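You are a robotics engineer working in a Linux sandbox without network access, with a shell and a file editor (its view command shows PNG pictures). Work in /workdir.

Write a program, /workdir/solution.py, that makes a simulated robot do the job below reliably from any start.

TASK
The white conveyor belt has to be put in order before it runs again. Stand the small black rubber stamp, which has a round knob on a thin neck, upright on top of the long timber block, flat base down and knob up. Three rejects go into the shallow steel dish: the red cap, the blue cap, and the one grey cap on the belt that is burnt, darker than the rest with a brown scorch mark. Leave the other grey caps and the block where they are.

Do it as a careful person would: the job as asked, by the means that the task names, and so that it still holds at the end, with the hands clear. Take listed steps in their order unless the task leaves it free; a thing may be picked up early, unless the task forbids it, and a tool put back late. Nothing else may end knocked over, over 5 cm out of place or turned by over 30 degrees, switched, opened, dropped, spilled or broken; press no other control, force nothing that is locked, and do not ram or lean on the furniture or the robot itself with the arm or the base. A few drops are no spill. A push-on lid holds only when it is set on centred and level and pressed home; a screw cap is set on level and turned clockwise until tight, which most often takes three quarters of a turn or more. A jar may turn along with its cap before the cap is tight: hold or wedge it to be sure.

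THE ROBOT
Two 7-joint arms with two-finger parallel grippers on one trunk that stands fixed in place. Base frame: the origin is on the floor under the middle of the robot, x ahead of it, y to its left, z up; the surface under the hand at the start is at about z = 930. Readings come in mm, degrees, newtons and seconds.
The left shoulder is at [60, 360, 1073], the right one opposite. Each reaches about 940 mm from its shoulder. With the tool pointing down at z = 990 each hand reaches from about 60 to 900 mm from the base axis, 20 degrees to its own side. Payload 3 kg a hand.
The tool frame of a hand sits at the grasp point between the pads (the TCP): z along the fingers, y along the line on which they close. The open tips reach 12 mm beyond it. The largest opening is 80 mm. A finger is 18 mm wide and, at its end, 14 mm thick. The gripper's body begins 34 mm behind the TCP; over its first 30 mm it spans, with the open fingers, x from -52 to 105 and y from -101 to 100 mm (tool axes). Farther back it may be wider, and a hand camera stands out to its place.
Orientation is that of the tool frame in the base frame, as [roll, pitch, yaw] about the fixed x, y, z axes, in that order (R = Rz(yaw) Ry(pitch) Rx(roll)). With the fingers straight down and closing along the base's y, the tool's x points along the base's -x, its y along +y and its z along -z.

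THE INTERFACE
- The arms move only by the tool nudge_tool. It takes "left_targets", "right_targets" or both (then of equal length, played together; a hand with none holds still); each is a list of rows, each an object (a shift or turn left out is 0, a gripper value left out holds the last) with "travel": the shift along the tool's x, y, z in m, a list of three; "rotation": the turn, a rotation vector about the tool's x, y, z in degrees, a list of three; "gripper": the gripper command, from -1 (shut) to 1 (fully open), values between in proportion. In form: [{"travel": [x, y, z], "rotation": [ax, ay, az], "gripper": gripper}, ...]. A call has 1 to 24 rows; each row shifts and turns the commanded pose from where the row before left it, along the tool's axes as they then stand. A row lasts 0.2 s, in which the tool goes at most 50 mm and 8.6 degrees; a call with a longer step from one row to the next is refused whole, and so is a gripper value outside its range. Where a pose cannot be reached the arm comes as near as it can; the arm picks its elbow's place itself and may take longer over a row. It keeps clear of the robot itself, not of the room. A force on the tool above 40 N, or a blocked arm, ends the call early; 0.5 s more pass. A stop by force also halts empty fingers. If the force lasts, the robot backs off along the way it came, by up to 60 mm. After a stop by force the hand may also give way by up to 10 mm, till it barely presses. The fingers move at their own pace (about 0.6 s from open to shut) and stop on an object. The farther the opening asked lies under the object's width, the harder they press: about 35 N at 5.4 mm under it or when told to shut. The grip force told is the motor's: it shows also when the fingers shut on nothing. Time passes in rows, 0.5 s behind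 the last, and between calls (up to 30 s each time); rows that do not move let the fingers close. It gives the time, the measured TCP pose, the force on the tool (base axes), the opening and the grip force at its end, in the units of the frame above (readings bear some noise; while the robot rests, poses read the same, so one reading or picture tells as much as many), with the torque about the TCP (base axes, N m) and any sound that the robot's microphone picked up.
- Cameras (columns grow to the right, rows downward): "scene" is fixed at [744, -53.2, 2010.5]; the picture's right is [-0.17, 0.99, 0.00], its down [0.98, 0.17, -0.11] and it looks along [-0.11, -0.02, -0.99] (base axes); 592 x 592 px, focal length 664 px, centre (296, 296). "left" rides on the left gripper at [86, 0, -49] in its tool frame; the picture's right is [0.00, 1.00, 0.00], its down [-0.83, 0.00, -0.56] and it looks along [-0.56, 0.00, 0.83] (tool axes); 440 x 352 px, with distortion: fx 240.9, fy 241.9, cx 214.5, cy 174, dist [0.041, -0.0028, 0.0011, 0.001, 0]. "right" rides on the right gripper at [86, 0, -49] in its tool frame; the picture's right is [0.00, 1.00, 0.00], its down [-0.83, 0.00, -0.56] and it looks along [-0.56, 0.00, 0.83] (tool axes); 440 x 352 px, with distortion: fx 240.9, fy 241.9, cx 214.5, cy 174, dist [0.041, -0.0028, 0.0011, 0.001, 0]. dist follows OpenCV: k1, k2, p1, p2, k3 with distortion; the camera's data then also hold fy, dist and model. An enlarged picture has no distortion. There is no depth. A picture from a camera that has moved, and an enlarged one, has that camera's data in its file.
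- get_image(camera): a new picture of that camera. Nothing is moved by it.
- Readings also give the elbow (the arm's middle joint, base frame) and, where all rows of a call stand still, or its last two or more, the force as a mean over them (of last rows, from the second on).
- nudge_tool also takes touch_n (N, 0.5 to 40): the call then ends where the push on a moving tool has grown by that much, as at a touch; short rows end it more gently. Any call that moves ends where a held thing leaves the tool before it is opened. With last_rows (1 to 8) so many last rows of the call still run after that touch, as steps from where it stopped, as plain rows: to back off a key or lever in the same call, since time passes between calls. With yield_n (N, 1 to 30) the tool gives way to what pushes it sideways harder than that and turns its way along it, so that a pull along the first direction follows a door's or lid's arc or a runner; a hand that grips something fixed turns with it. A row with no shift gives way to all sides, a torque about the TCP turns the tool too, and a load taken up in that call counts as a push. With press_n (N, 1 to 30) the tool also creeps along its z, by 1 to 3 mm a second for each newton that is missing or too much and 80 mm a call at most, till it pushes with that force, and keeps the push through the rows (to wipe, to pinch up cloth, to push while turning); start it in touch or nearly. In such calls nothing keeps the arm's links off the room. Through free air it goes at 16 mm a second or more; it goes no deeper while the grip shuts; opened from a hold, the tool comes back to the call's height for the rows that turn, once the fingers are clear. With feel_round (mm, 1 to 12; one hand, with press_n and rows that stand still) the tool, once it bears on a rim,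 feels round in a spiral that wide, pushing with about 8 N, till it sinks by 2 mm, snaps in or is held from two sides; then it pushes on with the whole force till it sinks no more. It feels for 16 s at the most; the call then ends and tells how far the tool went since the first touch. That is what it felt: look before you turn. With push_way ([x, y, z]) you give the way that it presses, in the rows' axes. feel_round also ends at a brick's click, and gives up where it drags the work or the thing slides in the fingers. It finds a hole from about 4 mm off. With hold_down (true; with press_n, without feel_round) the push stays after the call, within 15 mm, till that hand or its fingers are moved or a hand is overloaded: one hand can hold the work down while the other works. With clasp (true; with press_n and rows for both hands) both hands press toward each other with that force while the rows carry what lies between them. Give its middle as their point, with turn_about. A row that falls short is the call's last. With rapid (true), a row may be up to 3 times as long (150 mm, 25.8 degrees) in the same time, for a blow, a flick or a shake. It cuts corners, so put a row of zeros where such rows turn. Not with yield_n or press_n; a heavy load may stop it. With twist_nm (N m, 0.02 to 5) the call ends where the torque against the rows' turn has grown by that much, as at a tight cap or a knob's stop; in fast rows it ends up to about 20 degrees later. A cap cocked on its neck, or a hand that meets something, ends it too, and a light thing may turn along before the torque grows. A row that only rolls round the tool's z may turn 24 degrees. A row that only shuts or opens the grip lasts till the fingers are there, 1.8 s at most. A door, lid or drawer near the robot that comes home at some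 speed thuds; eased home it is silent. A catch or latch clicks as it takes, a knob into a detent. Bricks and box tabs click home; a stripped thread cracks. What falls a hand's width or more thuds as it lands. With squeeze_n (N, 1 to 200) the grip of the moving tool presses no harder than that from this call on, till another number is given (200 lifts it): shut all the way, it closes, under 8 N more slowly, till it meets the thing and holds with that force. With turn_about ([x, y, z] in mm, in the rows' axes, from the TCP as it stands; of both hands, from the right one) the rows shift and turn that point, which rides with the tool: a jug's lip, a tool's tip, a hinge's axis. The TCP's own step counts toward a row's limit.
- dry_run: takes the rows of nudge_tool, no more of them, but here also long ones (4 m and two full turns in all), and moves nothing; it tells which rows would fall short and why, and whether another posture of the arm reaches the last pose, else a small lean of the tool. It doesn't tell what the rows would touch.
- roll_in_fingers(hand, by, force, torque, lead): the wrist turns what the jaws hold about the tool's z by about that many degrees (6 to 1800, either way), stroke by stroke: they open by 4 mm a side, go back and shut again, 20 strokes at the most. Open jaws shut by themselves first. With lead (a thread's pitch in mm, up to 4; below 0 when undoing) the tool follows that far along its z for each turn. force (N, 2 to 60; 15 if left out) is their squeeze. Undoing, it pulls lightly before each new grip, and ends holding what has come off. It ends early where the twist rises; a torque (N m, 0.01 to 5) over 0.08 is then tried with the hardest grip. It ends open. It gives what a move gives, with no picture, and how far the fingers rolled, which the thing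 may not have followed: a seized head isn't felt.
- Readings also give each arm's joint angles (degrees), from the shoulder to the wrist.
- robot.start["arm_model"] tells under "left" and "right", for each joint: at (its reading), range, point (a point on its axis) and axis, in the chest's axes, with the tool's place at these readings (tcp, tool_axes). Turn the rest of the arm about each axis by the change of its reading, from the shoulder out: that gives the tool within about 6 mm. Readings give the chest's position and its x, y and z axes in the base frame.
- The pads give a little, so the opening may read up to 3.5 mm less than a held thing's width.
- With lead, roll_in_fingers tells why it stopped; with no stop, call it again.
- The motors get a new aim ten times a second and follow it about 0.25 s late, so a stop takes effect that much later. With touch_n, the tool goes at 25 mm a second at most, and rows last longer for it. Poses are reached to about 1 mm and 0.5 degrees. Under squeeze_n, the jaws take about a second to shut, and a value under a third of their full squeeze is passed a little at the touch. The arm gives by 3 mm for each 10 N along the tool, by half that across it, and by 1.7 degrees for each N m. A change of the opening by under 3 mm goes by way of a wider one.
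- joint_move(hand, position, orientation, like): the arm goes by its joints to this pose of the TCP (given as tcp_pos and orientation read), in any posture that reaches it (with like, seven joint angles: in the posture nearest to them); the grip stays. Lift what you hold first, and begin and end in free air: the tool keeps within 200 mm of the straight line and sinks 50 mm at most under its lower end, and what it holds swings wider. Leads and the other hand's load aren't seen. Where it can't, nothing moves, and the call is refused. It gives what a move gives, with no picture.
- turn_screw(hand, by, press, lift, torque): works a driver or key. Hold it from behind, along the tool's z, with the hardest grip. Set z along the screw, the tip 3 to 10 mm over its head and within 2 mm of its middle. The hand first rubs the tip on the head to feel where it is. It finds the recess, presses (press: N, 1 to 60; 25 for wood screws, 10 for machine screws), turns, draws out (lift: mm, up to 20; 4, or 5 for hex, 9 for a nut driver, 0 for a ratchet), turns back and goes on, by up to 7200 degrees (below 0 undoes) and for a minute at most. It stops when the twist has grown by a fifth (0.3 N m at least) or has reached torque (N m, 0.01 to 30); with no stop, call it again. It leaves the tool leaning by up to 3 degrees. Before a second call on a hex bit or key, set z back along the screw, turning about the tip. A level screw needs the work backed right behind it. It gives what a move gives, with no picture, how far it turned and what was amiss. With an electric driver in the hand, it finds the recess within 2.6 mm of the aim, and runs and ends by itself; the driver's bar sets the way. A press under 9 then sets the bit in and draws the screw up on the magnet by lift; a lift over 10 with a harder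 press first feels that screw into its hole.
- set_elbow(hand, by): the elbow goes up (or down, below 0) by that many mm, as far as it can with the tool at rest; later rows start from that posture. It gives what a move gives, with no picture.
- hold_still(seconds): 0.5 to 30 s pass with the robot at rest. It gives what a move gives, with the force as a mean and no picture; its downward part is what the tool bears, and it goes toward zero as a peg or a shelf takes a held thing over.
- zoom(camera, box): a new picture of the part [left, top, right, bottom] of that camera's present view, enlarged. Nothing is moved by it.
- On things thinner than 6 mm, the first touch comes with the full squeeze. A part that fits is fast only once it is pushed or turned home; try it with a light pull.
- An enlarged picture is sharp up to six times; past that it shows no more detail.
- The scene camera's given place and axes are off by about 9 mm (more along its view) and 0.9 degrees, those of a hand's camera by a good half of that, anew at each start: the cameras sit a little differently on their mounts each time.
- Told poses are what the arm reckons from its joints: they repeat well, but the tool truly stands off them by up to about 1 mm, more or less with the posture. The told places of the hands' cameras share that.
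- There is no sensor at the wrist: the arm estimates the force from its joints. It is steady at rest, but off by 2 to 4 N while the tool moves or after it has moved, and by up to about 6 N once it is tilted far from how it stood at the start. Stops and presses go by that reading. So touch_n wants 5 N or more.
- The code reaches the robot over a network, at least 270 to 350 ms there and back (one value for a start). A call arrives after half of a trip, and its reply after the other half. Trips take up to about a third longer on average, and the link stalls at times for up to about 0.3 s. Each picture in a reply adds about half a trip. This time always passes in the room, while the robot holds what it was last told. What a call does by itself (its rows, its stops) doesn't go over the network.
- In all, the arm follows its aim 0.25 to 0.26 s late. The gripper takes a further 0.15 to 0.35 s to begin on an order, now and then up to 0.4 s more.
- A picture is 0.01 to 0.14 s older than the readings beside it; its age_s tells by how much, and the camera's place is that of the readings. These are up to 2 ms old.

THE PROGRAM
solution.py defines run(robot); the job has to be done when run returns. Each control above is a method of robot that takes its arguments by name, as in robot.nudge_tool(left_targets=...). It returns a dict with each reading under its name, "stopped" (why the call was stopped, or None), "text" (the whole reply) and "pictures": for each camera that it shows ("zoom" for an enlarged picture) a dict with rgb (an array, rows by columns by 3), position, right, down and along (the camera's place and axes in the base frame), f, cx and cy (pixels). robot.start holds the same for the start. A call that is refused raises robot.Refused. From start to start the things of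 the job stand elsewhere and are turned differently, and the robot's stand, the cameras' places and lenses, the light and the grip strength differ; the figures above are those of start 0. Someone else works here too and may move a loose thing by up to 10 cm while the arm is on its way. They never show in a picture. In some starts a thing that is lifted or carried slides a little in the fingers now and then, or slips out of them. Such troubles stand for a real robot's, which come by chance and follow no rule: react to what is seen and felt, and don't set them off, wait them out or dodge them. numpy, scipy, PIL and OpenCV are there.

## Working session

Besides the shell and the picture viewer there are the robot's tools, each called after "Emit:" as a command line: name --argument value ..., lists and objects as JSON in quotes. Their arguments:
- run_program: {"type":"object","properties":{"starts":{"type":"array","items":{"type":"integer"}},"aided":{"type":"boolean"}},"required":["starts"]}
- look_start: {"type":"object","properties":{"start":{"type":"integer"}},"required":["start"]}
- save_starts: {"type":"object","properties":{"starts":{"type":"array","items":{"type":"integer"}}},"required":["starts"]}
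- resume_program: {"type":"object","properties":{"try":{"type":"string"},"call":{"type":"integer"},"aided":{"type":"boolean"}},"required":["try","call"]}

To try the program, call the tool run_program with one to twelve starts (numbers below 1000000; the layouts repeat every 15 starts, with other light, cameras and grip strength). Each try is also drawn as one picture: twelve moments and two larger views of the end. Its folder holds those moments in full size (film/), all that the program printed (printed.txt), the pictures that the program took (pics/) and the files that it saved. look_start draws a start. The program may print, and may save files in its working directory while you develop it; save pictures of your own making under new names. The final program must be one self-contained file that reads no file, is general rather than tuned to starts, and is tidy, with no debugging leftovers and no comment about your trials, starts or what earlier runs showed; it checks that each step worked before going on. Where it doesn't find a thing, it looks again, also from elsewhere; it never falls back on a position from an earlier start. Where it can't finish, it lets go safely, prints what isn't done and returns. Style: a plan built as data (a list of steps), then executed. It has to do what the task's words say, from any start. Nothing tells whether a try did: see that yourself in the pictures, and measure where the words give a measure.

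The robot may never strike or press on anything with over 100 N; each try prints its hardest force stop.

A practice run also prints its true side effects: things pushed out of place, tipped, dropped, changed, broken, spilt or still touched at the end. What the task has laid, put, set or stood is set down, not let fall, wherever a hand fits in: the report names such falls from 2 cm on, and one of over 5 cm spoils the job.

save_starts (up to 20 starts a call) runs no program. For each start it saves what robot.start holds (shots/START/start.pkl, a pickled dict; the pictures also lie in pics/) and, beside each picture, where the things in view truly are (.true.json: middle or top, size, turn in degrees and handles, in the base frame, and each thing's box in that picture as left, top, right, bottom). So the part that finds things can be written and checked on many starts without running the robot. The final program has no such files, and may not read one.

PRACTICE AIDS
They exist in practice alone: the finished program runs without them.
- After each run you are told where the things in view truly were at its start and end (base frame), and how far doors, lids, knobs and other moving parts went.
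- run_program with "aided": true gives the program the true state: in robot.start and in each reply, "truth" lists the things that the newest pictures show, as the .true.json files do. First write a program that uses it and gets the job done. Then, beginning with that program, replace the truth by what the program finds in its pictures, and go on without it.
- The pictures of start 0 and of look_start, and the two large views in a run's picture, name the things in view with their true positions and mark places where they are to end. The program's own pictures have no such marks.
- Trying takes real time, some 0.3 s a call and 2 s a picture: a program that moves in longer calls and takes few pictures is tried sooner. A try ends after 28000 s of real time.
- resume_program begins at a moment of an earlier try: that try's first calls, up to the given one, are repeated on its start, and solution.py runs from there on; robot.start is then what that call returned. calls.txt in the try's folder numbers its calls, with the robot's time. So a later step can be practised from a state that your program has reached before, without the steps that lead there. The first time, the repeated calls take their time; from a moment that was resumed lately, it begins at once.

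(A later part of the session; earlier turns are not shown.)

View /tmp/d.png

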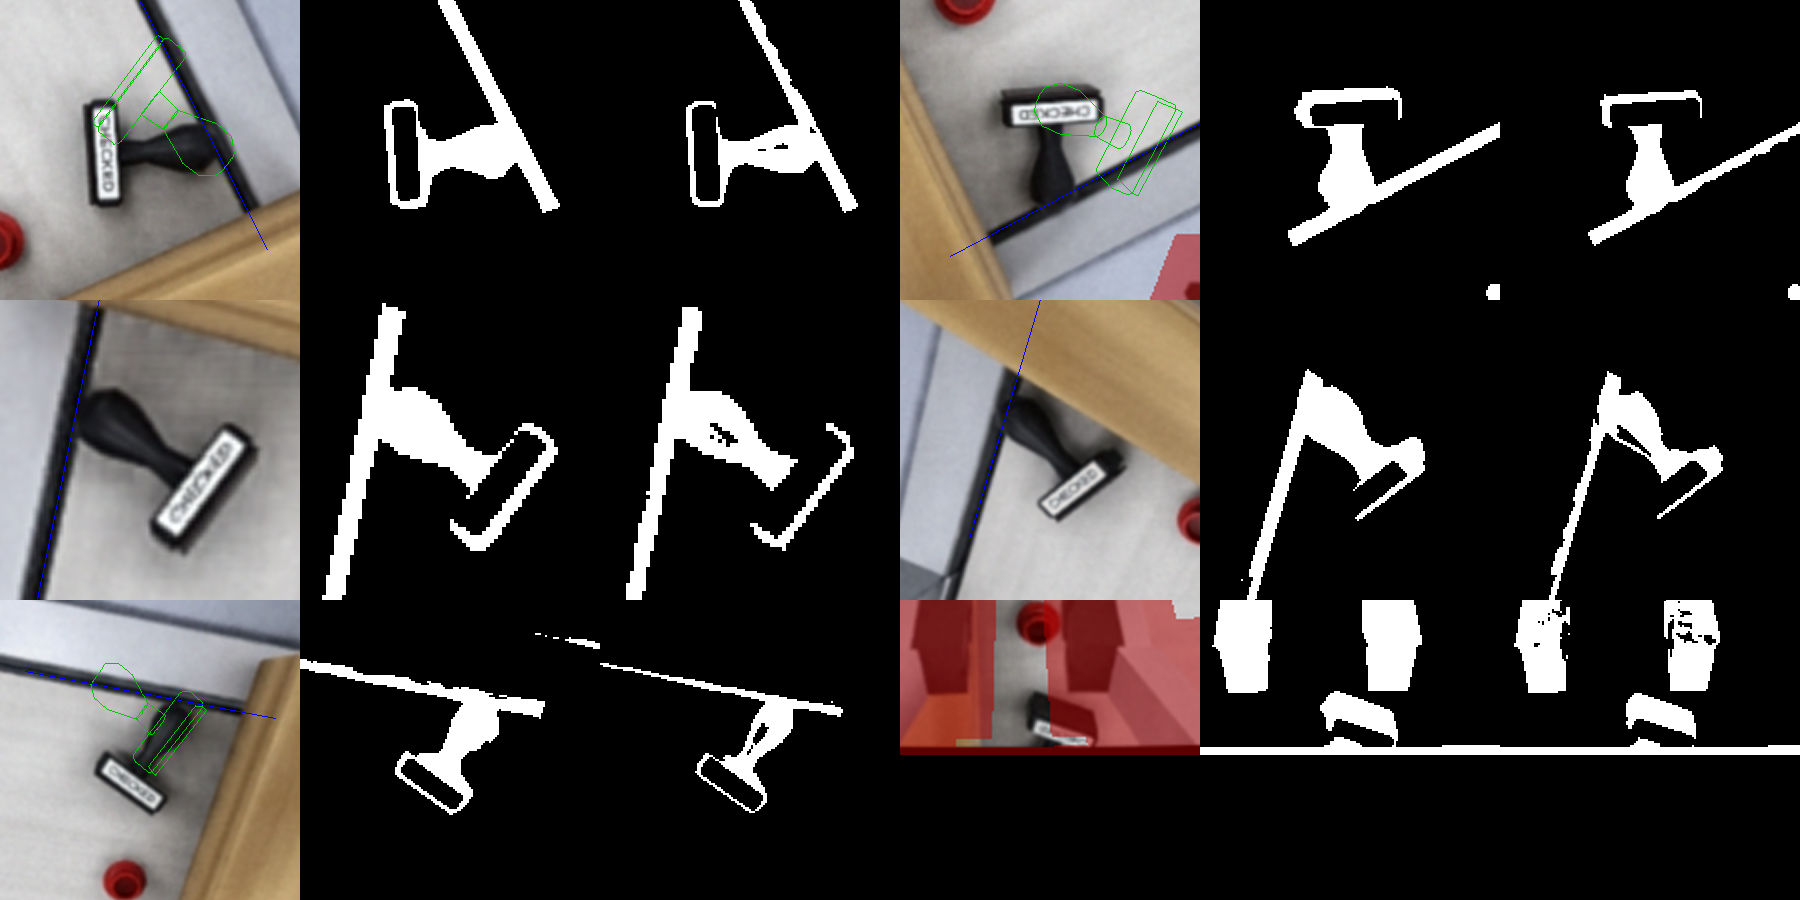

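```bash
cd /workdir/dev; wc -l p*.py; cat p1_geometry.py p2_world.py
```

```text
   245 p1_geometry.py
   130 p2_world.py
   372 p3_vision.py
   134 p4_rig.py
   310 p5_plan.py
   277 p6_rake.py
   494 p7_job.py
    16 pin.py
    27 pred.py
    51 psim.py
    32 ptest.py
  2088 total
"""Tidy the conveyor: stand the stamp on the block and put the three reject caps into the dish.

Lengths are in mm and poses are 4x4 matrices in the base frame, unless a name says otherwise.
"""
import warnings
from contextlib import suppress
from dataclasses import dataclass, replace
from itertools import chain, islice, product

import cv2
import numpy as np
from scipy.optimize import least_squares
from scipy.spatial.transform import Rotation

HANDS = ("left", "right")
X, Y, Z = np.eye(3)

BELT_Z = 930.0
GUARD_HEIGHT, RAIL_HEIGHT = 135.0, 30.0
BLOCK_SIZE = np.array([280.0, 70.0, 90.0])
BLOCK_TOP = BELT_Z + BLOCK_SIZE[2]
CAP_RADIUS, CAP_MOUTH, CAP_HEIGHT = 19.5, 10.5, 23.0
DISH_RADIUS, DISH_HEIGHT, DISH_FLARE = 74.0, 42.0, 17.0
DISH_PROFILE = ((0.0, 45.0), (11.0, 66.0), (26.0, 70.0), (42.0, 75.0))
DISH_FLOOR_RADIUS, DISH_FLOOR = 63.5, BELT_Z + 15.0
STAMP_BASE = np.array([62.0, 30.0, 20.0])
STAMP_PROFILE = ((20.0, 8.5), (36.0, 7.0), (58.0, 15.0), (70.5, 14.7), (78.0, 9.0))
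KNOB_HEIGHT, KNOB_RADIUS = 63.0, 15.0
FULL_OPENING = 80.0


# ---------------------------------------------------------------- geometry

def unit(v):
    v = np.asarray(v, float)
    return v / np.linalg.norm(v, axis=-1, keepdims=True)


def shift(v):
    v = np.asarray(v, float)
    pose = np.tile(np.eye(4), v.shape[:-1] + (1, 1))
    pose[..., :3, 3] = v
    return pose


def turn(axis, degrees):
    vector = np.radians(np.asarray(degrees, float))[..., None] * unit(axis)
    pose = np.tile(np.eye(4), vector.shape[:-1] + (1, 1))
    matrices = Rotation.from_rotvec(vector.reshape(-1, 3)).as_matrix()
    pose[..., :3, :3] = matrices.reshape(vector.shape[:-1] + (3, 3))
    return pose


def apply(pose, points):
    """Points (n, 3) carried by one pose or by a stack of poses."""
    return points @ np.swapaxes(pose[..., :3, :3], -1, -2) + pose[..., None, :3, 3]


def rotation_vector(matrix):
    return Rotation.from_matrix(matrix[..., :3, :3]).as_rotvec(degrees=True)


def bearing(v):
    return np.degrees(np.arctan2(v[..., 1], v[..., 0]))


def gap(a, b):
    """Distance and angle between two poses."""
    return np.linalg.norm(a[:3, 3] - b[:3, 3]), np.linalg.norm(rotation_vector(a[:3, :3].T @ b[:3, :3]))


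def twist(pose):
    """A pose's turn about the vertical, once it has toppled back to level by the shortest way."""
    return np.degrees(np.arctan2(pose[1, 0] - pose[0, 1], pose[0, 0] + pose[1, 1]))


def partway(a, b, shares):
    """Poses at these shares of the straight way from a to b."""
    poses = shift(a[:3, 3] + np.outer(shares, b[:3, 3] - a[:3, 3]))
    spin = rotation_vector(a[:3, :3].T @ b[:3, :3])
    poses[:, :3, :3] = a[:3, :3] @ Rotation.from_rotvec(np.outer(shares, spin), degrees=True).as_matrix()
    return poses


def between(a, b, step_mm, step_degrees):
    """Poses, a step apart, on the straight way from a (left out) to b."""
    distance, angle = gap(a, b)
    count = max(1, int(np.ceil(max(distance / step_mm, angle / step_degrees))))
    return partway(a, b, np.arange(1, count + 1) / count)


def grid(*values):
    """All combinations of the values, one array for each."""
    return [a.ravel() for a in np.meshgrid(*[np.asarray(v, float) for v in values], indexing="ij")]


def corners(low, high):
    return np.array(list(product(*zip(low, high))), float)


def box_skin(low, high, step):
    """Points spread over the faces of a box."""
    axes = [np.linspace(a, b, int(np.ceil((b - a) / step)) + 1) for a, b in zip(low, high)]
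    points = np.column_stack(grid(*axes))
    return points[(np.isclose(points, low) | np.isclose(points, high)).any(axis=1)]


def ring(radius, z, count=24):
    angle = np.arange(count) * 2 * np.pi / count
    return np.column_stack([radius * np.cos(angle), radius * np.sin(angle), np.full(count, z)])


def balls(points, radius=0.0):
    points = np.asarray(points, float)
    return np.column_stack([points, np.broadcast_to(radius, len(points))])


def carry(pose, spheres):
    """Spheres (n, 4) carried by one pose or by a stack of poses."""
    centres = apply(pose, spheres[:, :3])
    return np.concatenate([centres, np.broadcast_to(spheres[:, 3:], centres.shape[:-1] + (1,))], axis=-1)


def lowest(spheres):
    return (spheres[..., 2] - spheres[..., 3]).min(axis=-1)


def box_distance(points, low, high):
    over = np.maximum(np.asarray(low) - points, points - np.asarray(high))
    return np.linalg.norm(np.maximum(over, 0), axis=-1) + np.minimum(over.max(axis=-1), 0)


# ---------------------------------------------------------------- the robot's body

DOWN = turn(X, 180)
HAND_BOXES = (((-14, -96, -104), (14, 96, -40), 6.0),
              ((-50, -15, -78), (-20, 15, -45), 2.0),
              ((30, -3, -95), (70, 3, -78), 4.0),
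              ((-22, -85, -142), (22, 92, -118), 8.0))
HAND_BALLS = np.vstack([balls(box_skin(low, high, 15), radius) for low, high, radius in HAND_BOXES]
                       + [balls([[94, -4, -66], [94, 4, -66]], 19.0), balls(ring(38, -116, 12), 7.0),
                          balls([[0, 0, z] for z in (-150, -180, -210, -230)], 46.0)])
WRIST_BALL = balls([[0, 0, -210]], 110.0)


def finger_boxes(opening):
    half = opening / 2
    boxes = [((-9, half, -8), (9, half + 14, 12)), ((-10, half + 7, -21), (10, half + 21, -8)),
             ((-10, half + 12, -34), (10, half + 26, -21))]
    return boxes + [((x0, -y1, z0), (x1, -y0, z1)) for (x0, y0, z0), (x1, y1, z1) in boxes]


def finger_balls(opening):
    return balls(np.vstack([box_skin(low, high, 10) for low, high in finger_boxes(opening)]))


class Arm:
    """Kinematics of one arm, from the model that the robot tells."""

    def __init__(self, hand, start):
        model = start["arm_model"][hand]
        chest = shift(start["chest position"])
        chest[:3, :3] = np.array(start["chest axes"]).T
        self.side = 1.0 if hand == "left" else -1.0
        self.home = np.array(model["at"])
        self.low, self.high = np.array(model["range"]).T
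        self.points = apply(chest, np.array(model["point"]))
        self.axes = unit(np.array(model["axis"]) @ chest[:3, :3].T)
        tool = shift(model["tcp"])
        tool[:3, :3] = Rotation.from_matrix(np.array(model["tool_axes"]).T).as_matrix()
        self.tool = chest @ tool
        self.shoulder, wrist = self.points[1], self.points[5]
        self.span = np.linalg.norm(self.points[3] - self.shoulder) + np.linalg.norm(wrist - self.points[3])
        seen_from_tool = apply(np.linalg.inv(self.tool), wrist[None])[0]
        self.wrist_aside, self.wrist_behind = np.hypot(*seen_from_tool[:2]), -seen_from_tool[2]

    def forward(self, joints):
        """Tool poses, and the joints' points and axes, for a stack of joint angles."""
        frame = np.tile(np.eye(4), (len(joints), 1, 1))
        points, axes = [], []
        for point, axis, angle in zip(self.points, self.axes, (joints - self.home).T):
            points.append(frame[:, :3, :3] @ point + frame[:, :3, 3])
            axes.append(frame[:, :3, :3] @ axis)
            step = turn(axis, angle)
            step[:, :3, 3] = point - step[:, :3, :3] @ point
            frame = frame @ step
        return frame @ self.tool, np.stack(points, 1), np.stack(axes, 1)

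    def slack(self, poses):
        """How much farther the arm could stretch than these tool poses ask."""
        to_wrist = poses[..., :3, 3] - self.wrist_behind * poses[..., :3, 2] - self.shoulder
        along = (to_wrist * poses[..., :3, 2]).sum(-1)
        aside = np.sqrt(np.maximum((to_wrist ** 2).sum(-1) - along ** 2, 0))
        return self.span - np.hypot(along, aside - self.wrist_aside)

    def wrist_freedom(self, poses):
        """About how many degrees the last joint has left when the arm stretches out to these tool poses."""
        roll = self.side * bearing(apply(np.linalg.inv(poses), self.shoulder[None])[..., 0, :])
        return (self.high[6] - self.low[6]) / 2 - np.abs((roll - (self.low[6] + self.high[6]) / 2 + 180) % 360 - 180)

    def seed(self, poses):
        """An elbow-up posture that faces each pose, with the last joint turned its way."""
        away = poses[:, :3, 3] - self.shoulder
        joints = np.tile([0.0, 25, 0, 85, 0, 65, 0], (len(poses), 1))
        joints[:, 0] = bearing(away) * np.sign(self.axes[0, 2])
        tools, _, axes = self.forward(joints)
        wanted = poses[:, :3, 0] + np.cross(np.cross(poses[:, :3, 2], tools[:, :3, 2]), poses[:, :3, 0])
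        spin = np.degrees(np.arctan2((np.cross(tools[:, :3, 0], wanted) * axes[:, 6]).sum(1),
                                     (tools[:, :3, 0] * wanted).sum(1)))
        middle = (self.low[6] + self.high[6]) / 2
        joints[:, 6] = (spin - middle + 180) % 360 - 180 + middle
        return joints

    def solve(self, poses, joints=None, rounds=60):
        """Joint angles for a stack of poses, and which of them are reached."""
        joints = self.seed(poses) if joints is None else np.array(np.broadcast_to(joints, (len(poses), 7)))
        lever = 200.0
        for _ in range(rounds):
            tools, points, axes = self.forward(joints)
            spin = rotation_vector(poses[:, :3, :3] @ np.swapaxes(tools[:, :3, :3], 1, 2))
            error = np.hstack([poses[:, :3, 3] - tools[:, :3, 3], lever * np.radians(spin)])
            size = np.linalg.norm(error, axis=1)
            if size.max(initial=0) < 0.05:
                break
            rows = np.concatenate([np.cross(axes, tools[:, None, :3, 3] - points), lever * axes], axis=2)
            damping = (4.0 + 12.0 * size)[:, None, None] * np.eye(6)
            step = rows @ np.linalg.solve(np.swapaxes(rows, 1, 2) @ rows + damping, error[..., None])
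            joints = np.clip(joints + np.clip(np.degrees(step[..., 0]), -20, 20), self.low + 2, self.high - 2)
        return joints, size < 0.5

    def freedom(self, joints):
        """Degrees left before the first joint meets its stop."""
        return np.minimum(joints - self.low, self.high - joints).min(axis=-1)

    def link_balls(self, joints):
        """Spheres that cover the arm from the shoulder to the wrist."""
        _, points, axes = self.forward(joints)
        shoulder, upper, elbow, wrist = points[:, 1], points[:, 2], points[:, 3], points[:, 5]
        along = axes[:, 4] * np.sign(((wrist - elbow) * axes[:, 4]).sum(1, keepdims=True))
        parts = [(shoulder + (upper - shoulder) * share, 66) for share in (0.0, 0.25, 0.5, 0.75, 1.0)]
        parts += [(elbow + axes[:, 3] * aside, 66) for aside in (-45, 45)]
        parts += [(wrist - along * back, 60) for back in (260, 320, 380)]
        parts += [(wrist - along * back + axes[:, 5] * aside, 64)
                  for back in (0, 65, 130, 195) for aside in (-60, 0, 60)]
        return np.stack([balls(centres, radius) for centres, radius in parts], axis=1)
from p1_geometry import *


# ---------------------------------------------------------------- the things on the belt

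def bevelled(low, high, bevel):
    return np.vstack([corners(np.add(low, bevel * (1 - axis)), np.subtract(high, bevel * (1 - axis)))
                      for axis in np.eye(3)])


BLOCK_BOX = (BLOCK_SIZE * [-0.5, -0.5, 0], BLOCK_SIZE * [0.5, 0.5, 1])
BASE_BOX = (STAMP_BASE * [-0.5, -0.5, 0], STAMP_BASE * [0.5, 0.5, 1])
STAMP_RINGS = [ring(radius, z, 16) for z, radius in STAMP_PROFILE]

# Each shape is a list of convex parts, given by their corner points.
SHAPES = {
    "block": [bevelled(*BLOCK_BOX, 1.5)],
    "stamp": [bevelled(BASE_BOX[0] + 4 * Z, BASE_BOX[1], 2.0), corners((-29, -13, 0), (29, 13, 4)),
              np.vstack(STAMP_RINGS[:2]), np.vstack(STAMP_RINGS[1:])],
    "cap": [np.vstack([ring(19.1, -5.0), ring(19.1, -3.0)]), np.vstack([ring(14.5, -3.0), ring(13.0, 11.0)])],
    "dish": [np.vstack([ring(radius, z, int(0.6 * radius)) for z, radius in DISH_PROFILE])],
}

# The ways in which a shape can rest on a level surface.
RESTS = {
    "block": {"flat": np.eye(4)},
    "stamp": {"lying": shift([0, 27, 15]) @ turn(X, 90),
              "standing": np.eye(4),
              "propped": shift([-33, 0, 31]) @ turn(Y, 106)},
    "cap": {"flat": shift(11.3 * Z)},
    "dish": {"flat": np.eye(4)},
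}


def stamp_distance(points):
    heights, radii = np.array(STAMP_PROFILE).T
    aside = np.hypot(points[..., 0], points[..., 1]) - np.interp(points[..., 2], heights, radii)
    section = np.stack([aside, points[..., 2]], axis=-1)
    return np.minimum(box_distance(points, *BASE_BOX), box_distance(section, (-99, heights[0]), (0, heights[-1])))


def cap_distance(points):
    section = np.stack([np.hypot(points[..., 0], points[..., 1]), points[..., 2]], axis=-1)
    return np.minimum(box_distance(section, (-99, -12), (CAP_RADIUS, 0)), box_distance(section, (-99, 0), (15, 13)))


def dish_distance(points):
    section = np.stack([np.hypot(points[..., 0], points[..., 1]) - DISH_FLOOR_RADIUS, points[..., 2]], axis=-1)
    wall = np.array([DISH_RADIUS - DISH_FLOOR_RADIUS, DISH_HEIGHT])
    share = np.clip(section @ wall / (wall @ wall), 0, 1)
    return np.linalg.norm(section - share[..., None] * wall, axis=-1) - 2


DISTANCES = {"block": lambda points: box_distance(points, *BLOCK_BOX), "stamp": stamp_distance,
             "cap": cap_distance, "dish": dish_distance}
SPREAD = {"block": (145.0, 90.0), "stamp": (85.0, 80.0), "cap": (20.0, 15.0), "dish": (76.0, 42.0)}
HEEDED = 60.0
REJECTS = ("red cap", "blue cap", "burnt cap")


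def shape_of(name):
    return name.split()[-1]


@dataclass
class Thing:
    shape: str
    pose: np.ndarray
    rest: str = "flat"
    floor: float = BELT_Z
    quality: float = 0.0
    outline: np.ndarray = None

    @property
    def place(self):
        return self.pose[:3, 3]

    def distance(self, points):
        return DISTANCES[self.shape]((points - self.place) @ self.pose[:3, :3])


def apart(a, b):
    return np.linalg.norm(a.place - b.place)


class World:
    """What is known of the belt and of the things on it."""

    def __init__(self):
        self.things = {}
        self.greys = []
        self.dish_home = None
        self.low, self.high = np.array([300.0, -900.0]), np.array([1400.0, 600.0])

    def inside(self, places):
        """How far places lie within the belt's edges."""
        x, y = places[..., 0], places[..., 1]
        return np.min([x - self.low[0], self.high[0] - x, y - self.low[1], self.high[1] - y], axis=0)

    def in_dish(self, place):
        dish = self.things.get("dish")
        return dish is not None and np.linalg.norm((place - dish.place)[:2]) < DISH_FLOOR_RADIUS

    def caps_in_dish(self):
        return [name for name in REJECTS if name in self.things and self.in_dish(self.things[name].place)]

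    def hidden(self, points, eyes, margin=2.0):
        """Whether the block stands between each point and its eye."""
        points, eyes = np.broadcast_arrays(points, eyes)
        if "block" not in self.things:
            return np.zeros(len(points), bool)
        way = points[:, None] + unit(eyes - points)[:, None] * np.arange(4 * margin, 300, 5)[:, None]
        return self.things["block"].distance(way).min(axis=1) < margin

    def clearance(self, spheres, skip=(), floor_slack=0.0, guard=GUARD_HEIGHT):
        """The least gap between each set of spheres (..., n, 4) and all that stands about.

        Whatever lies beyond the belt's edges counts as a guard of the given height. The gap to the
        belt itself is told as floor_slack wider than it is.
        """
        (x, y, z, radii), inside = spheres.reshape(-1, 4).T, self.inside(spheres).ravel()
        least = np.minimum(z - BELT_Z + floor_slack, np.maximum(inside, z - BELT_Z - guard)) - radii
        for thing in [thing for name, thing in self.things.items() if name not in skip] + self.greys:
            (width, height), place = SPREAD[thing.shape], thing.place
            near = np.flatnonzero(np.abs(y - place[1]) - radii < width + HEEDED)
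            beyond = np.maximum(np.abs(x[near] - place[0]) - width, z[near] - place[2] - height)
            near = near[beyond - radii[near] < HEEDED]
            gaps = thing.distance(np.column_stack([x[near], y[near], z[near]])) - radii[near]
            least[near] = np.minimum(least[near], gaps)
        return least.reshape(spheres.shape[:-1]).min(axis=-1)
```

```bash
cd /workdir/dev; cat p3_vision.py
```

```text
from p2_world import *


# ---------------------------------------------------------------- seeing

MOUNT_DOUBT = {"scene": np.array([9, 9, 14, 0.9, 0.9, 0.9]), "left": np.array([5, 5, 5, 0.5, 0.5, 0.5]),
               "right": np.array([5, 5, 5, 0.5, 0.5, 0.5])}
LEAST_GREY, LEAST_GREY_AGAIN, LEAST_DISH, LEAST_DISH_AGAIN = 0.55, 0.45, 0.33, 0.16
LEAST_QUALITY, DOUBTFUL_STAMP = {"block": 0.4, "stamp": 0.71, "cap": 0.5}, 0.5
DARKNESSES = {"stamp": (1.0, 0.7, 0.48), "grey cap": (1.0, 0.8)}
BLOB_AREAS = {"block": (4000, 90000), "stamp": (900, 9000), "cap": (450, 3600)}


def sample(image, pixels):
    pixels = pixels.astype(np.float32)
    return cv2.remap(image, pixels[..., 0], pixels[..., 1], cv2.INTER_LINEAR)


def grown(mask, pixels):
    size = 2 * max(1, int(round(pixels))) + 1
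    return cv2.dilate(mask.astype(np.uint8), cv2.getStructuringElement(cv2.MORPH_ELLIPSE, (size, size))) > 0


def summit(score):
    """The row and column of a map's highest point, finer than its grid."""
    patch = np.pad(score, 3)
    row, column = np.unravel_index(score.argmax(), score.shape)
    weight = np.maximum(patch[row:row + 7, column:column + 7] - 0.9 * score.max(), 0) + 1e-9
    return [row, column] + np.array([weight.sum(axis=1), weight.sum(axis=0)]) @ np.arange(-3, 4) / weight.sum()


def hull_distance(corner_points, points):
    """Signed distance of plane points from the convex hull of the corner points."""
    hull = corner_points[cv2.convexHull(corner_points.astype(np.float32), returnPoints=False)[:, 0]]
    edges = np.roll(hull, -1, axis=0) - hull
    normals = np.column_stack([edges[:, 1], -edges[:, 0]]) / (np.linalg.norm(edges, axis=1, keepdims=True) + 1e-12)
    return (points @ normals.T - (hull * normals).sum(1)).max(axis=1)


class View:
    """One picture, free of distortion and balanced to the belt's white, with its camera."""

    def __init__(self, camera, picture, mount, robot_balls, finger_parts):
        self.camera = camera
        self.robot_balls, self.finger_parts = robot_balls, finger_parts
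        self.told = shift(picture["position"])
        axes = np.column_stack([picture["right"], picture["down"], picture["along"]])
        self.told[:3, :3] = Rotation.from_matrix(axes).as_matrix()
        self.focal = np.array([picture["f"], picture.get("fy", picture["f"])], float)
        self.centre = np.array([picture["cx"], picture["cy"]]) - 0.5
        self.rgb = np.asarray(picture["rgb"], np.float32)
        self.framed = np.ones(self.rgb.shape[:2], np.float32)
        if picture.get("dist") is not None:
            lens = np.array([[self.focal[0], 0, self.centre[0]], [0, self.focal[1], self.centre[1]], [0, 0, 1]])
            self.rgb, self.framed = (cv2.undistort(image, lens, np.array(picture["dist"], float))
                                     for image in (self.rgb, self.framed))
        self.framed[[0, -1]] = self.framed[:, [0, -1]] = 0
        self.set_mount(mount)
        self.mask_robot()
        self.balance()

    def set_mount(self, mount):
        error = shift(mount[:3])
        error[:3, :3] = Rotation.from_rotvec(mount[3:], degrees=True).as_matrix()
        self.pose = self.told @ error
        self.eye = self.pose[:3, 3]

    def local(self, points):
        return (points - self.eye) @ self.pose[:3, :3]

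    def project(self, points):
        local = self.local(points)
        return local[..., :2] / np.maximum(local[..., 2:], 5.0) * self.focal + self.centre

    def scale(self, point):
        """Pixels for each mm at this point."""
        return self.focal[0] / max(self.local(point)[2], 20.0)

    def ground(self, pixels, z):
        """Where the pixels' rays meet the level z."""
        flat = (np.asarray(pixels, float) - self.centre) / self.focal
        rays = np.concatenate([flat, np.ones(flat.shape[:-1] + (1,))], axis=-1) @ self.pose[:3, :3].T
        return self.eye + rays * (z - self.eye[2]) / np.minimum(rays[..., 2:], -1e-3)

    def paint(self, parts):
        mask = np.zeros(self.framed.shape, np.uint8)
        for part in parts:
            pixels = np.clip(self.project(part), -5000, 5000)
            cv2.fillConvexPoly(mask, cv2.convexHull(np.round(pixels * 8).astype(np.int32)), 1, shift=3)
        return mask > 0

    def silhouette(self, thing):
        return self.paint([apply(thing.pose, part) for part in SHAPES[thing.shape]])

    def mask_robot(self):
        covered = (self.paint(self.finger_parts) | (self.framed < 0.99)).astype(np.uint8)
        local = self.local(self.robot_balls[:, :3])
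        ahead = local[:, 2] > self.robot_balls[:, 3] + 40
        radii = (self.robot_balls[ahead, 3] + 10) * self.focal[0] / local[ahead, 2]
        for pixel, radius in zip(self.project(self.robot_balls[ahead, :3]), radii):
            if np.abs(pixel).max() < 20000:
                cv2.circle(covered, (int(pixel[0]), int(pixel[1])), int(radius), 1, -1)
        self.free = covered == 0

    def balance(self):
        rows, columns = np.nonzero(self.free[::3, ::3])
        pixels = np.column_stack([columns, rows]) * 3
        places = self.ground(pixels, BELT_Z)
        ahead = (np.abs(places[:, 0] - 820) < 330) & (np.abs(places[:, 1] + 80) < 480)
        colours = self.rgb[::3, ::3][rows, columns]
        colours = colours[ahead] if ahead.sum() > 300 else colours
        pale = colours[colours.min(axis=1) >= np.percentile(colours.min(axis=1), 60)] if len(colours) else [[255] * 3]
        white = np.maximum(np.median(pale, axis=0), 20).astype(np.float32)
        self.colour = cv2.GaussianBlur(self.rgb, (0, 0), 0.6) / white

    def cue(self, name, darkness=1.0):
        """The pixels that may belong to a kind of thing, and a map that rises across its edge."""
        red, green, blue = np.moveaxis(self.colour, 2, 0)
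        light, chroma = self.colour.mean(axis=2), np.ptp(self.colour, axis=2)
        reddish = (red - np.maximum(green, blue)) / (red + 0.15)
        if name == "red cap":
            return reddish > 0.33, red - green
        if name == "blue cap":
            return (blue - red) / (blue + 0.15) > 0.3, blue - red
        if name == "block":
            warm = (red - blue) / (red + blue + 0.1)
            return (warm > 0.15) & (warm < 0.6) & (reddish < 0.3), red - blue
        if name == "stamp":
            return (self.colour.max(axis=2) < 0.36 * darkness) & (chroma < 0.1), -self.colour.max(axis=2)
        return (light < 0.6 * darkness) & (chroma < 0.16), -light

    def sees(self, points, world=None):
        """Which of the points lie in plain view; given the world, those behind its block do not."""
        free = sample(self.free.astype(np.float32), self.project(points)[None])[0] > 0.99
        free &= self.local(points)[:, 2] > 20
        return free if world is None else free & ~world.hidden(points, self.eye)

    def blobs(self, name, z, last):
        """Patches of the right colour, and of the right size at the level z.

        A dark thing may merge with its shadow, so it is cut out at several shades, and round its last known place.
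        """
        masks = [self.cue(name, darkness)[0] for darkness in DARKNESSES.get(name, [1.0])]
        if last and name in DARKNESSES and self.sees(last.place[None])[0]:
            masks += [mask & grown(self.silhouette(last), 3 * self.scale(last.place)) for mask in masks[:2]]
        least, most = BLOB_AREAS[shape_of(name)]
        for mask in masks:
            mask = cv2.morphologyEx((mask & self.free).astype(np.uint8), cv2.MORPH_CLOSE, np.ones((3, 3), np.uint8))
            for contour in cv2.findContours(mask, cv2.RETR_EXTERNAL, cv2.CHAIN_APPROX_NONE)[0]:
                if len(contour) < 14:
                    continue
                blob = cv2.drawContours(np.zeros_like(mask), [contour], 0, 1, -1) > 0
                middle = np.argwhere(blob).mean(axis=0)[::-1]
                place = self.ground(middle, z)
                if least < blob.sum() * unit(self.local(place))[2] / self.scale(place) ** 2 < most:
                    yield blob, middle

    def crossings(self, mask, steps, z, cover):
        """Short lines of pixels that run outward across a mask's border, without those where something covers it."""
        contour = np.vstack(cv2.findContours(mask.astype(np.uint8), cv2.RETR_EXTERNAL, cv2.CHAIN_APPROX_NONE)[0])
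        contour = contour[np.linspace(0, len(contour) - 1, min(len(contour), 120)).astype(int)].astype(float)
        soft = cv2.GaussianBlur(mask.astype(np.float32), (0, 0), 1.5)
        outward = -np.dstack([sample(cv2.Sobel(soft, -1, *way), contour) for way in ((1, 0), (0, 1))])
        lines = contour + steps[:, None] * outward / (np.linalg.norm(outward, axis=2, keepdims=True) + 1e-6)
        return lines[self.sees(self.ground(lines[:, -1], z), cover)]

    def outline(self, name, lines):
        """The rays of the points at which lines of pixels leave a thing."""
        fall = np.maximum(-np.diff(sample(self.cue(name)[1], lines), axis=1), 0)[..., None] ** 3 + 1e-12
        edge = (fall * (lines[:, 1:] + lines[:, :-1]) / 2).sum(axis=1) / fall.sum(axis=1)
        return (edge - self.centre) / self.focal

    def misfit(self, shape, pose, outline):
        """How far the edge points lie outside the shape's silhouette, in mm."""
        parts = [self.local(apply(pose, part)) for part in SHAPES[shape]]
        flat = [part[:, :2] / np.maximum(part[:, 2:], 5.0) for part in parts]
        return np.min([hull_distance(part, outline) for part in flat], axis=0) * parts[0][:, 2].mean()

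    def fit(self, shape, outline, pose_of, guesses, rounds=25):
        """The pose, among those that pose_of makes from numbers, whose silhouette suits the outline."""
        def errors(numbers):
            return self.misfit(shape, pose_of(numbers), outline)

        guesses = sorted(guesses, key=lambda numbers: np.abs(errors(numbers)).mean())[:3]
        rough = [least_squares(errors, guess, loss="soft_l1", f_scale=3, max_nfev=rounds) for guess in guesses]
        best = min(rough, key=lambda result: result.cost)
        return pose_of(least_squares(errors, best.x, loss="cauchy", max_nfev=rounds).x)

    def rate(self, name, thing, blob, cover):
        """How well a fitted thing explains a blob, from 0 to 1."""
        points, scale = apply(thing.pose, np.vstack(SHAPES[thing.shape])), self.scale(thing.place)
        model, margin = self.silhouette(thing), max(2 * scale, 2.0)
        if not (model & blob).any():
            return 0.0
        lines = self.crossings(model, np.array([-margin, margin + 1]), points[:, 2].mean(), cover)
        if len(lines) < 12:
            return 0.0
        crisp = (np.diff(sample(self.cue(name)[1], lines), axis=1) < -0.07).mean()
        snug = (np.abs(self.misfit(thing.shape, thing.pose, thing.outline)) < max(1.5, 0.8 / scale)).mean()
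        filled = (model & self.free & grown(blob, margin)).sum() / (model & self.free).sum()
        spilt = (blob & ~grown(model, margin)).sum() / blob.sum()
        shown = self.sees(points, cover).mean()
        return float(filled * (1 - spilt) * (0.3 + 0.7 * crisp) * (0.5 + 0.5 * snug) * min(1.0, 0.15 + shown))

    def candidates(self, name, world, last):
        """The things fitted to all blobs on the belt that may be of this kind, the likeliest first."""
        shape, block = shape_of(name), world.things.get("block")
        cover = None if name == "block" or block is None else world
        tall = {"block": 60.0, "stamp": 18.0, "cap": 11.0}[shape]
        turns = {"block": np.arange(0, 180, 20), "stamp": np.arange(0, 360, 20), "cap": [0]}[shape]
        found = []
        for blob, middle in self.blobs(name, BELT_Z + tall, last):
            levels = [BELT_Z]
            if cover and block.distance(self.ground(middle, BLOCK_TOP + tall)) < 50:
                levels.append(BLOCK_TOP)
            if shape == "cap" and world.in_dish(self.ground(middle, DISH_FLOOR + tall)):
                levels = [DISH_FLOOR]
            for level, (rest, resting) in product(levels, RESTS[shape].items()):
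                place = self.ground(middle, level + tall + 12 * (rest == "standing"))
                lines = self.crossings(blob, np.linspace(-2.0, 3.5, 12), level + tall, cover)
                if len(lines) < 12 or world.inside(place) < -20 or unit(self.eye - place)[2] < 0.25:
                    continue
                outline = self.outline(name, lines)
                pose = self.fit(shape, outline, lambda v: shift([v[0], v[1], level]) @ turn(Z, sum(v[2:])) @ resting,
                                [np.r_[place[:2], angle][:2 if shape == "cap" else 3] for angle in turns])
                thing = Thing(shape, pose, rest, level, outline=outline)
                foot = apply(pose @ np.linalg.inv(resting), Z[None])[0]
                if not cover or (block.distance(foot) < 3) == (level == BLOCK_TOP):
                    thing.quality = self.rate(name, thing, blob, cover)
                    found.append(thing)
        return sorted(found, key=lambda thing: -thing.quality)

    def find(self, name, world):
        """All things of this kind that the picture shows; a doubtful stamp is cut free of what it touches."""
        found, least, distinct = self.candidates(name, world, world.things.get(name)), LEAST_QUALITY[shape_of(name)], []
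        if name == "stamp" and found and DOUBTFUL_STAMP < found[0].quality <= least:
            found = self.candidates(name, world, found[0])
        for thing in found:
            if thing.quality > least and all(apart(thing, other) > 25 for other in distinct):
                distinct.append(thing)
        return distinct

    def from_above(self, image, low, high, z, step):
        """The image as if seen from straight above at the level z; rows run along x, columns along y."""
        xs, ys = np.arange(low[0], high[0], step), np.arange(low[1], high[1], step)
        points = np.column_stack(grid(xs, ys, [z])).reshape(len(xs), len(ys), 3)
        pixels = self.project(points)
        seen = (sample(self.free.astype(np.float32), pixels) > 0.99) & (self.local(points)[..., 2] > 20)
        return sample(image, pixels), seen

    def circle_scores(self, light, low, high, z, radius, step):
        """For each centre, how much of a circle at the level z is darker inside than outside, from -1 to 1."""
        light, seen = self.from_above(light, low, high, z, step)
        light = cv2.GaussianBlur(light, (0, 0), 0.8)
        slope = cv2.Sobel(light, -1, 0, 1) + 1j * cv2.Sobel(light, -1, 1, 0)
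        edges = slope / np.sqrt(np.abs(slope) ** 2 + 0.25 ** 2) * ~grown(~seen, 2)
        offsets = np.arange(-45, 46) * step
        spot = offsets[:, None] + 1j * offsets[None] + 1e-9
        circle = np.exp(-0.5 * ((np.abs(spot) - radius) / (0.75 * step)) ** 2)
        kernel = circle / circle.sum() * spot / np.abs(spot)
        return sum(cv2.filter2D(part(edges).astype(np.float32), -1, part(kernel).astype(np.float32))
                   for part in (np.real, np.imag))

    def find_dish(self, world, step=2.0):
        """The dish, known by the dark wall between the circles of its rim and its floor; its turn cannot be seen."""
        light, low = self.colour.mean(axis=2), world.low - 60
        score = (self.circle_scores(light, low, world.high, BELT_Z + DISH_HEIGHT - 1, DISH_RADIUS, step)
                 - self.circle_scores(light, low, world.high, DISH_FLOOR, DISH_FLOOR_RADIUS, step)) / 2
        score *= world.inside(low + step * np.dstack(np.indices(score.shape))) > 30
        last = world.things.get("dish")
        pose = shift([*(low + step * summit(score)), BELT_Z]) @ turn(Z, twist(last.pose) if last else 0.0)
        dish = Thing("dish", pose, quality=float(score.max()))
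        return [dish] if dish.quality > (LEAST_DISH_AGAIN if last and apart(last, dish) < 12 else LEAST_DISH) else []

    def find_grey_in_dish(self, world):
        """A grey cap on the dish's shiny floor, known by the dark circles of its flange and its mouth."""
        light, middle = np.log(self.colour.mean(axis=2) + 0.05), world.things["dish"].place[:2]
        low, high = middle - 75, middle + 74.5
        score = (self.circle_scores(light, low, high, DISH_FLOOR + 6, CAP_RADIUS, 1.0)
                 + self.circle_scores(light, low, high, DISH_FLOOR + CAP_HEIGHT - 1, CAP_MOUTH, 1.0)) / 2
        coloured = (self.cue("red cap")[0] | self.cue("blue cap")[0]).astype(np.float32)
        score[cv2.blur(self.from_above(coloured, low, high, DISH_FLOOR + 12, 1.0)[0], (25, 25)) > 0.4] = 0
        score[np.hypot(*np.mgrid[-75:75, -75:75]) > DISH_FLOOR_RADIUS - 12] = 0
        cap = Thing("cap", shift([*(low + summit(score)), DISH_FLOOR]) @ RESTS["cap"]["flat"], floor=DISH_FLOOR,
                    quality=float(score.max()))
        expected = world.in_dish(world.things["burnt cap"].place)
        return [cap] if cap.quality > (LEAST_GREY_AGAIN if expected else LEAST_GREY) else []

    def belies(self, block):
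        """Whether the picture shows that the block no longer stands in this place."""
        scale = self.scale(block.place)
        model, wood = self.silhouette(block), self.cue("block")[0]
        bare = model & ~grown(wood, 5 * scale)
        strayed = wood & grown(model, 60 * scale) & ~grown(model, 5 * scale)
        return ((bare | strayed) & self.free).sum() / scale ** 2 > 600

    def shade(self, cap):
        return self.colour[self.silhouette(cap)].mean()

    def scorch(self, cap):
        """The brown area on a cap, in square mm."""
        red, green, blue = np.moveaxis(self.colour, 2, 0)
        brown = (red - green > 0.035 + 0.12 * red) & (red - blue > 0.05 + 0.2 * red) & (red < 0.6) & (green > 0.4 * red)
        return (brown & self.silhouette(cap) & self.free).sum() / self.scale(cap.place) ** 2


def calibrate(sightings, things, mounts):
    """Fit the cameras' mounts and the things' places to all sightings at once."""
    names, cameras = sorted(things), sorted(mounts)
    doubt = np.concatenate([MOUNT_DOUBT[camera] for camera in cameras] + [[60.0, 60.0, 20.0]] * len(names))
    first = 6 * len(cameras)

    def unpack(numbers):
        values = numbers * doubt
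        moves = values[first:].reshape(-1, 3)
        poses = {name: shift(things[name].place + [dx, dy, 0]) @ turn(Z, angle)
                 @ shift(-things[name].place) @ things[name].pose for name, (dx, dy, angle) in zip(names, moves)}
        return dict(zip(cameras, values[:first].reshape(-1, 6))), poses

    def errors(numbers, softness):
        fitted, poses = unpack(numbers)
        parts = [numbers]
        for view, name, thing in sightings:
            view.set_mount(fitted[view.camera])
            off = view.misfit(thing.shape, poses[name], thing.outline)
            weight = np.sqrt((24 if name == "block" else 8) / len(off))
            parts.append(weight * np.sign(off) * softness * np.sqrt(np.log1p((off / softness) ** 2)))
        return np.concatenate(parts)

    numbers = np.r_[np.concatenate([mounts[camera] for camera in cameras]), np.zeros(len(doubt) - first)] / doubt
    for softness in (12.0, 3.0, 1.0):
        numbers = least_squares(errors, numbers, args=(softness,), max_nfev=8).x
    errors(numbers, 1.0)
    return unpack(numbers)


def belt_edges(views, world, step=3.0):
    """The belt's extent: walking out from the things, where the plain white ends."""
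    low, high = np.array([200.0, -1000.0]), np.array([1500.0, 800.0])
    things = list(world.things.values()) + world.greys
    white = seen = 0.0
    for view in views:
        plain = (view.colour.mean(axis=2) > 0.62) & (np.ptp(view.colour, axis=2) < 0.12)
        bare = ~grown(np.any([view.silhouette(thing) for thing in things], axis=0), 6)
        maps, visible = view.from_above(np.dstack([plain & bare, bare]).astype(np.float32), low, high, BELT_Z, step)
        white, seen = white + maps[..., 0] * visible, seen + maps[..., 1] * visible
    start = ((np.mean([thing.place[:2] for thing in things], axis=0) - low) / step).astype(int)
    edges = np.empty((2, 2))
    for axis, half in ((0, 160), (1, 90)):
        band = np.arange(max(start[1 - axis] - half, 0), min(start[1 - axis] + half, seen.shape[1 - axis]))
        count = seen.take(band, 1 - axis).sum(axis=1 - axis)
        share = white.take(band, 1 - axis).sum(axis=1 - axis) / np.maximum(count, 1)
        ends = np.flatnonzero((share < 0.25) & (count > 25))
        before, after = ends[ends < start[axis]], ends[ends > start[axis]]
        edges[:, axis] = before.max(initial=0), after.min(initial=len(share))
    return low + step * edges[0], low + step * edges[1]


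def grey_caps(views, world):
    """The grey caps on the belt that two pictures agree on or one shows well, the darkest first."""
    found = [(cap, view) for view in views for cap in view.find("grey cap", world)
             if world.inside(cap.place) > 25 and cap.floor == BELT_Z
             and all(thing.distance(cap.place[None])[0] > 12 for thing in world.things.values())]
    found.sort(key=lambda pair: pair[0].quality * unit(pair[0].place - pair[1].eye)[2])
    caps = []
    while found:
        alike = [np.linalg.norm(cap.place - found[0][0].place) < 25 for cap, _ in found]
        group = [pair for pair, same in zip(found, alike) if same]
        found = [pair for pair, same in zip(found, alike) if not same]
        if sum(cap.quality for cap, _ in group) > 0.85:
            caps.append((np.median([view.shade(cap) for cap, view in group]), group[0][0]))
    return [cap for _, cap in sorted(caps, key=lambda pair: pair[0])]
```

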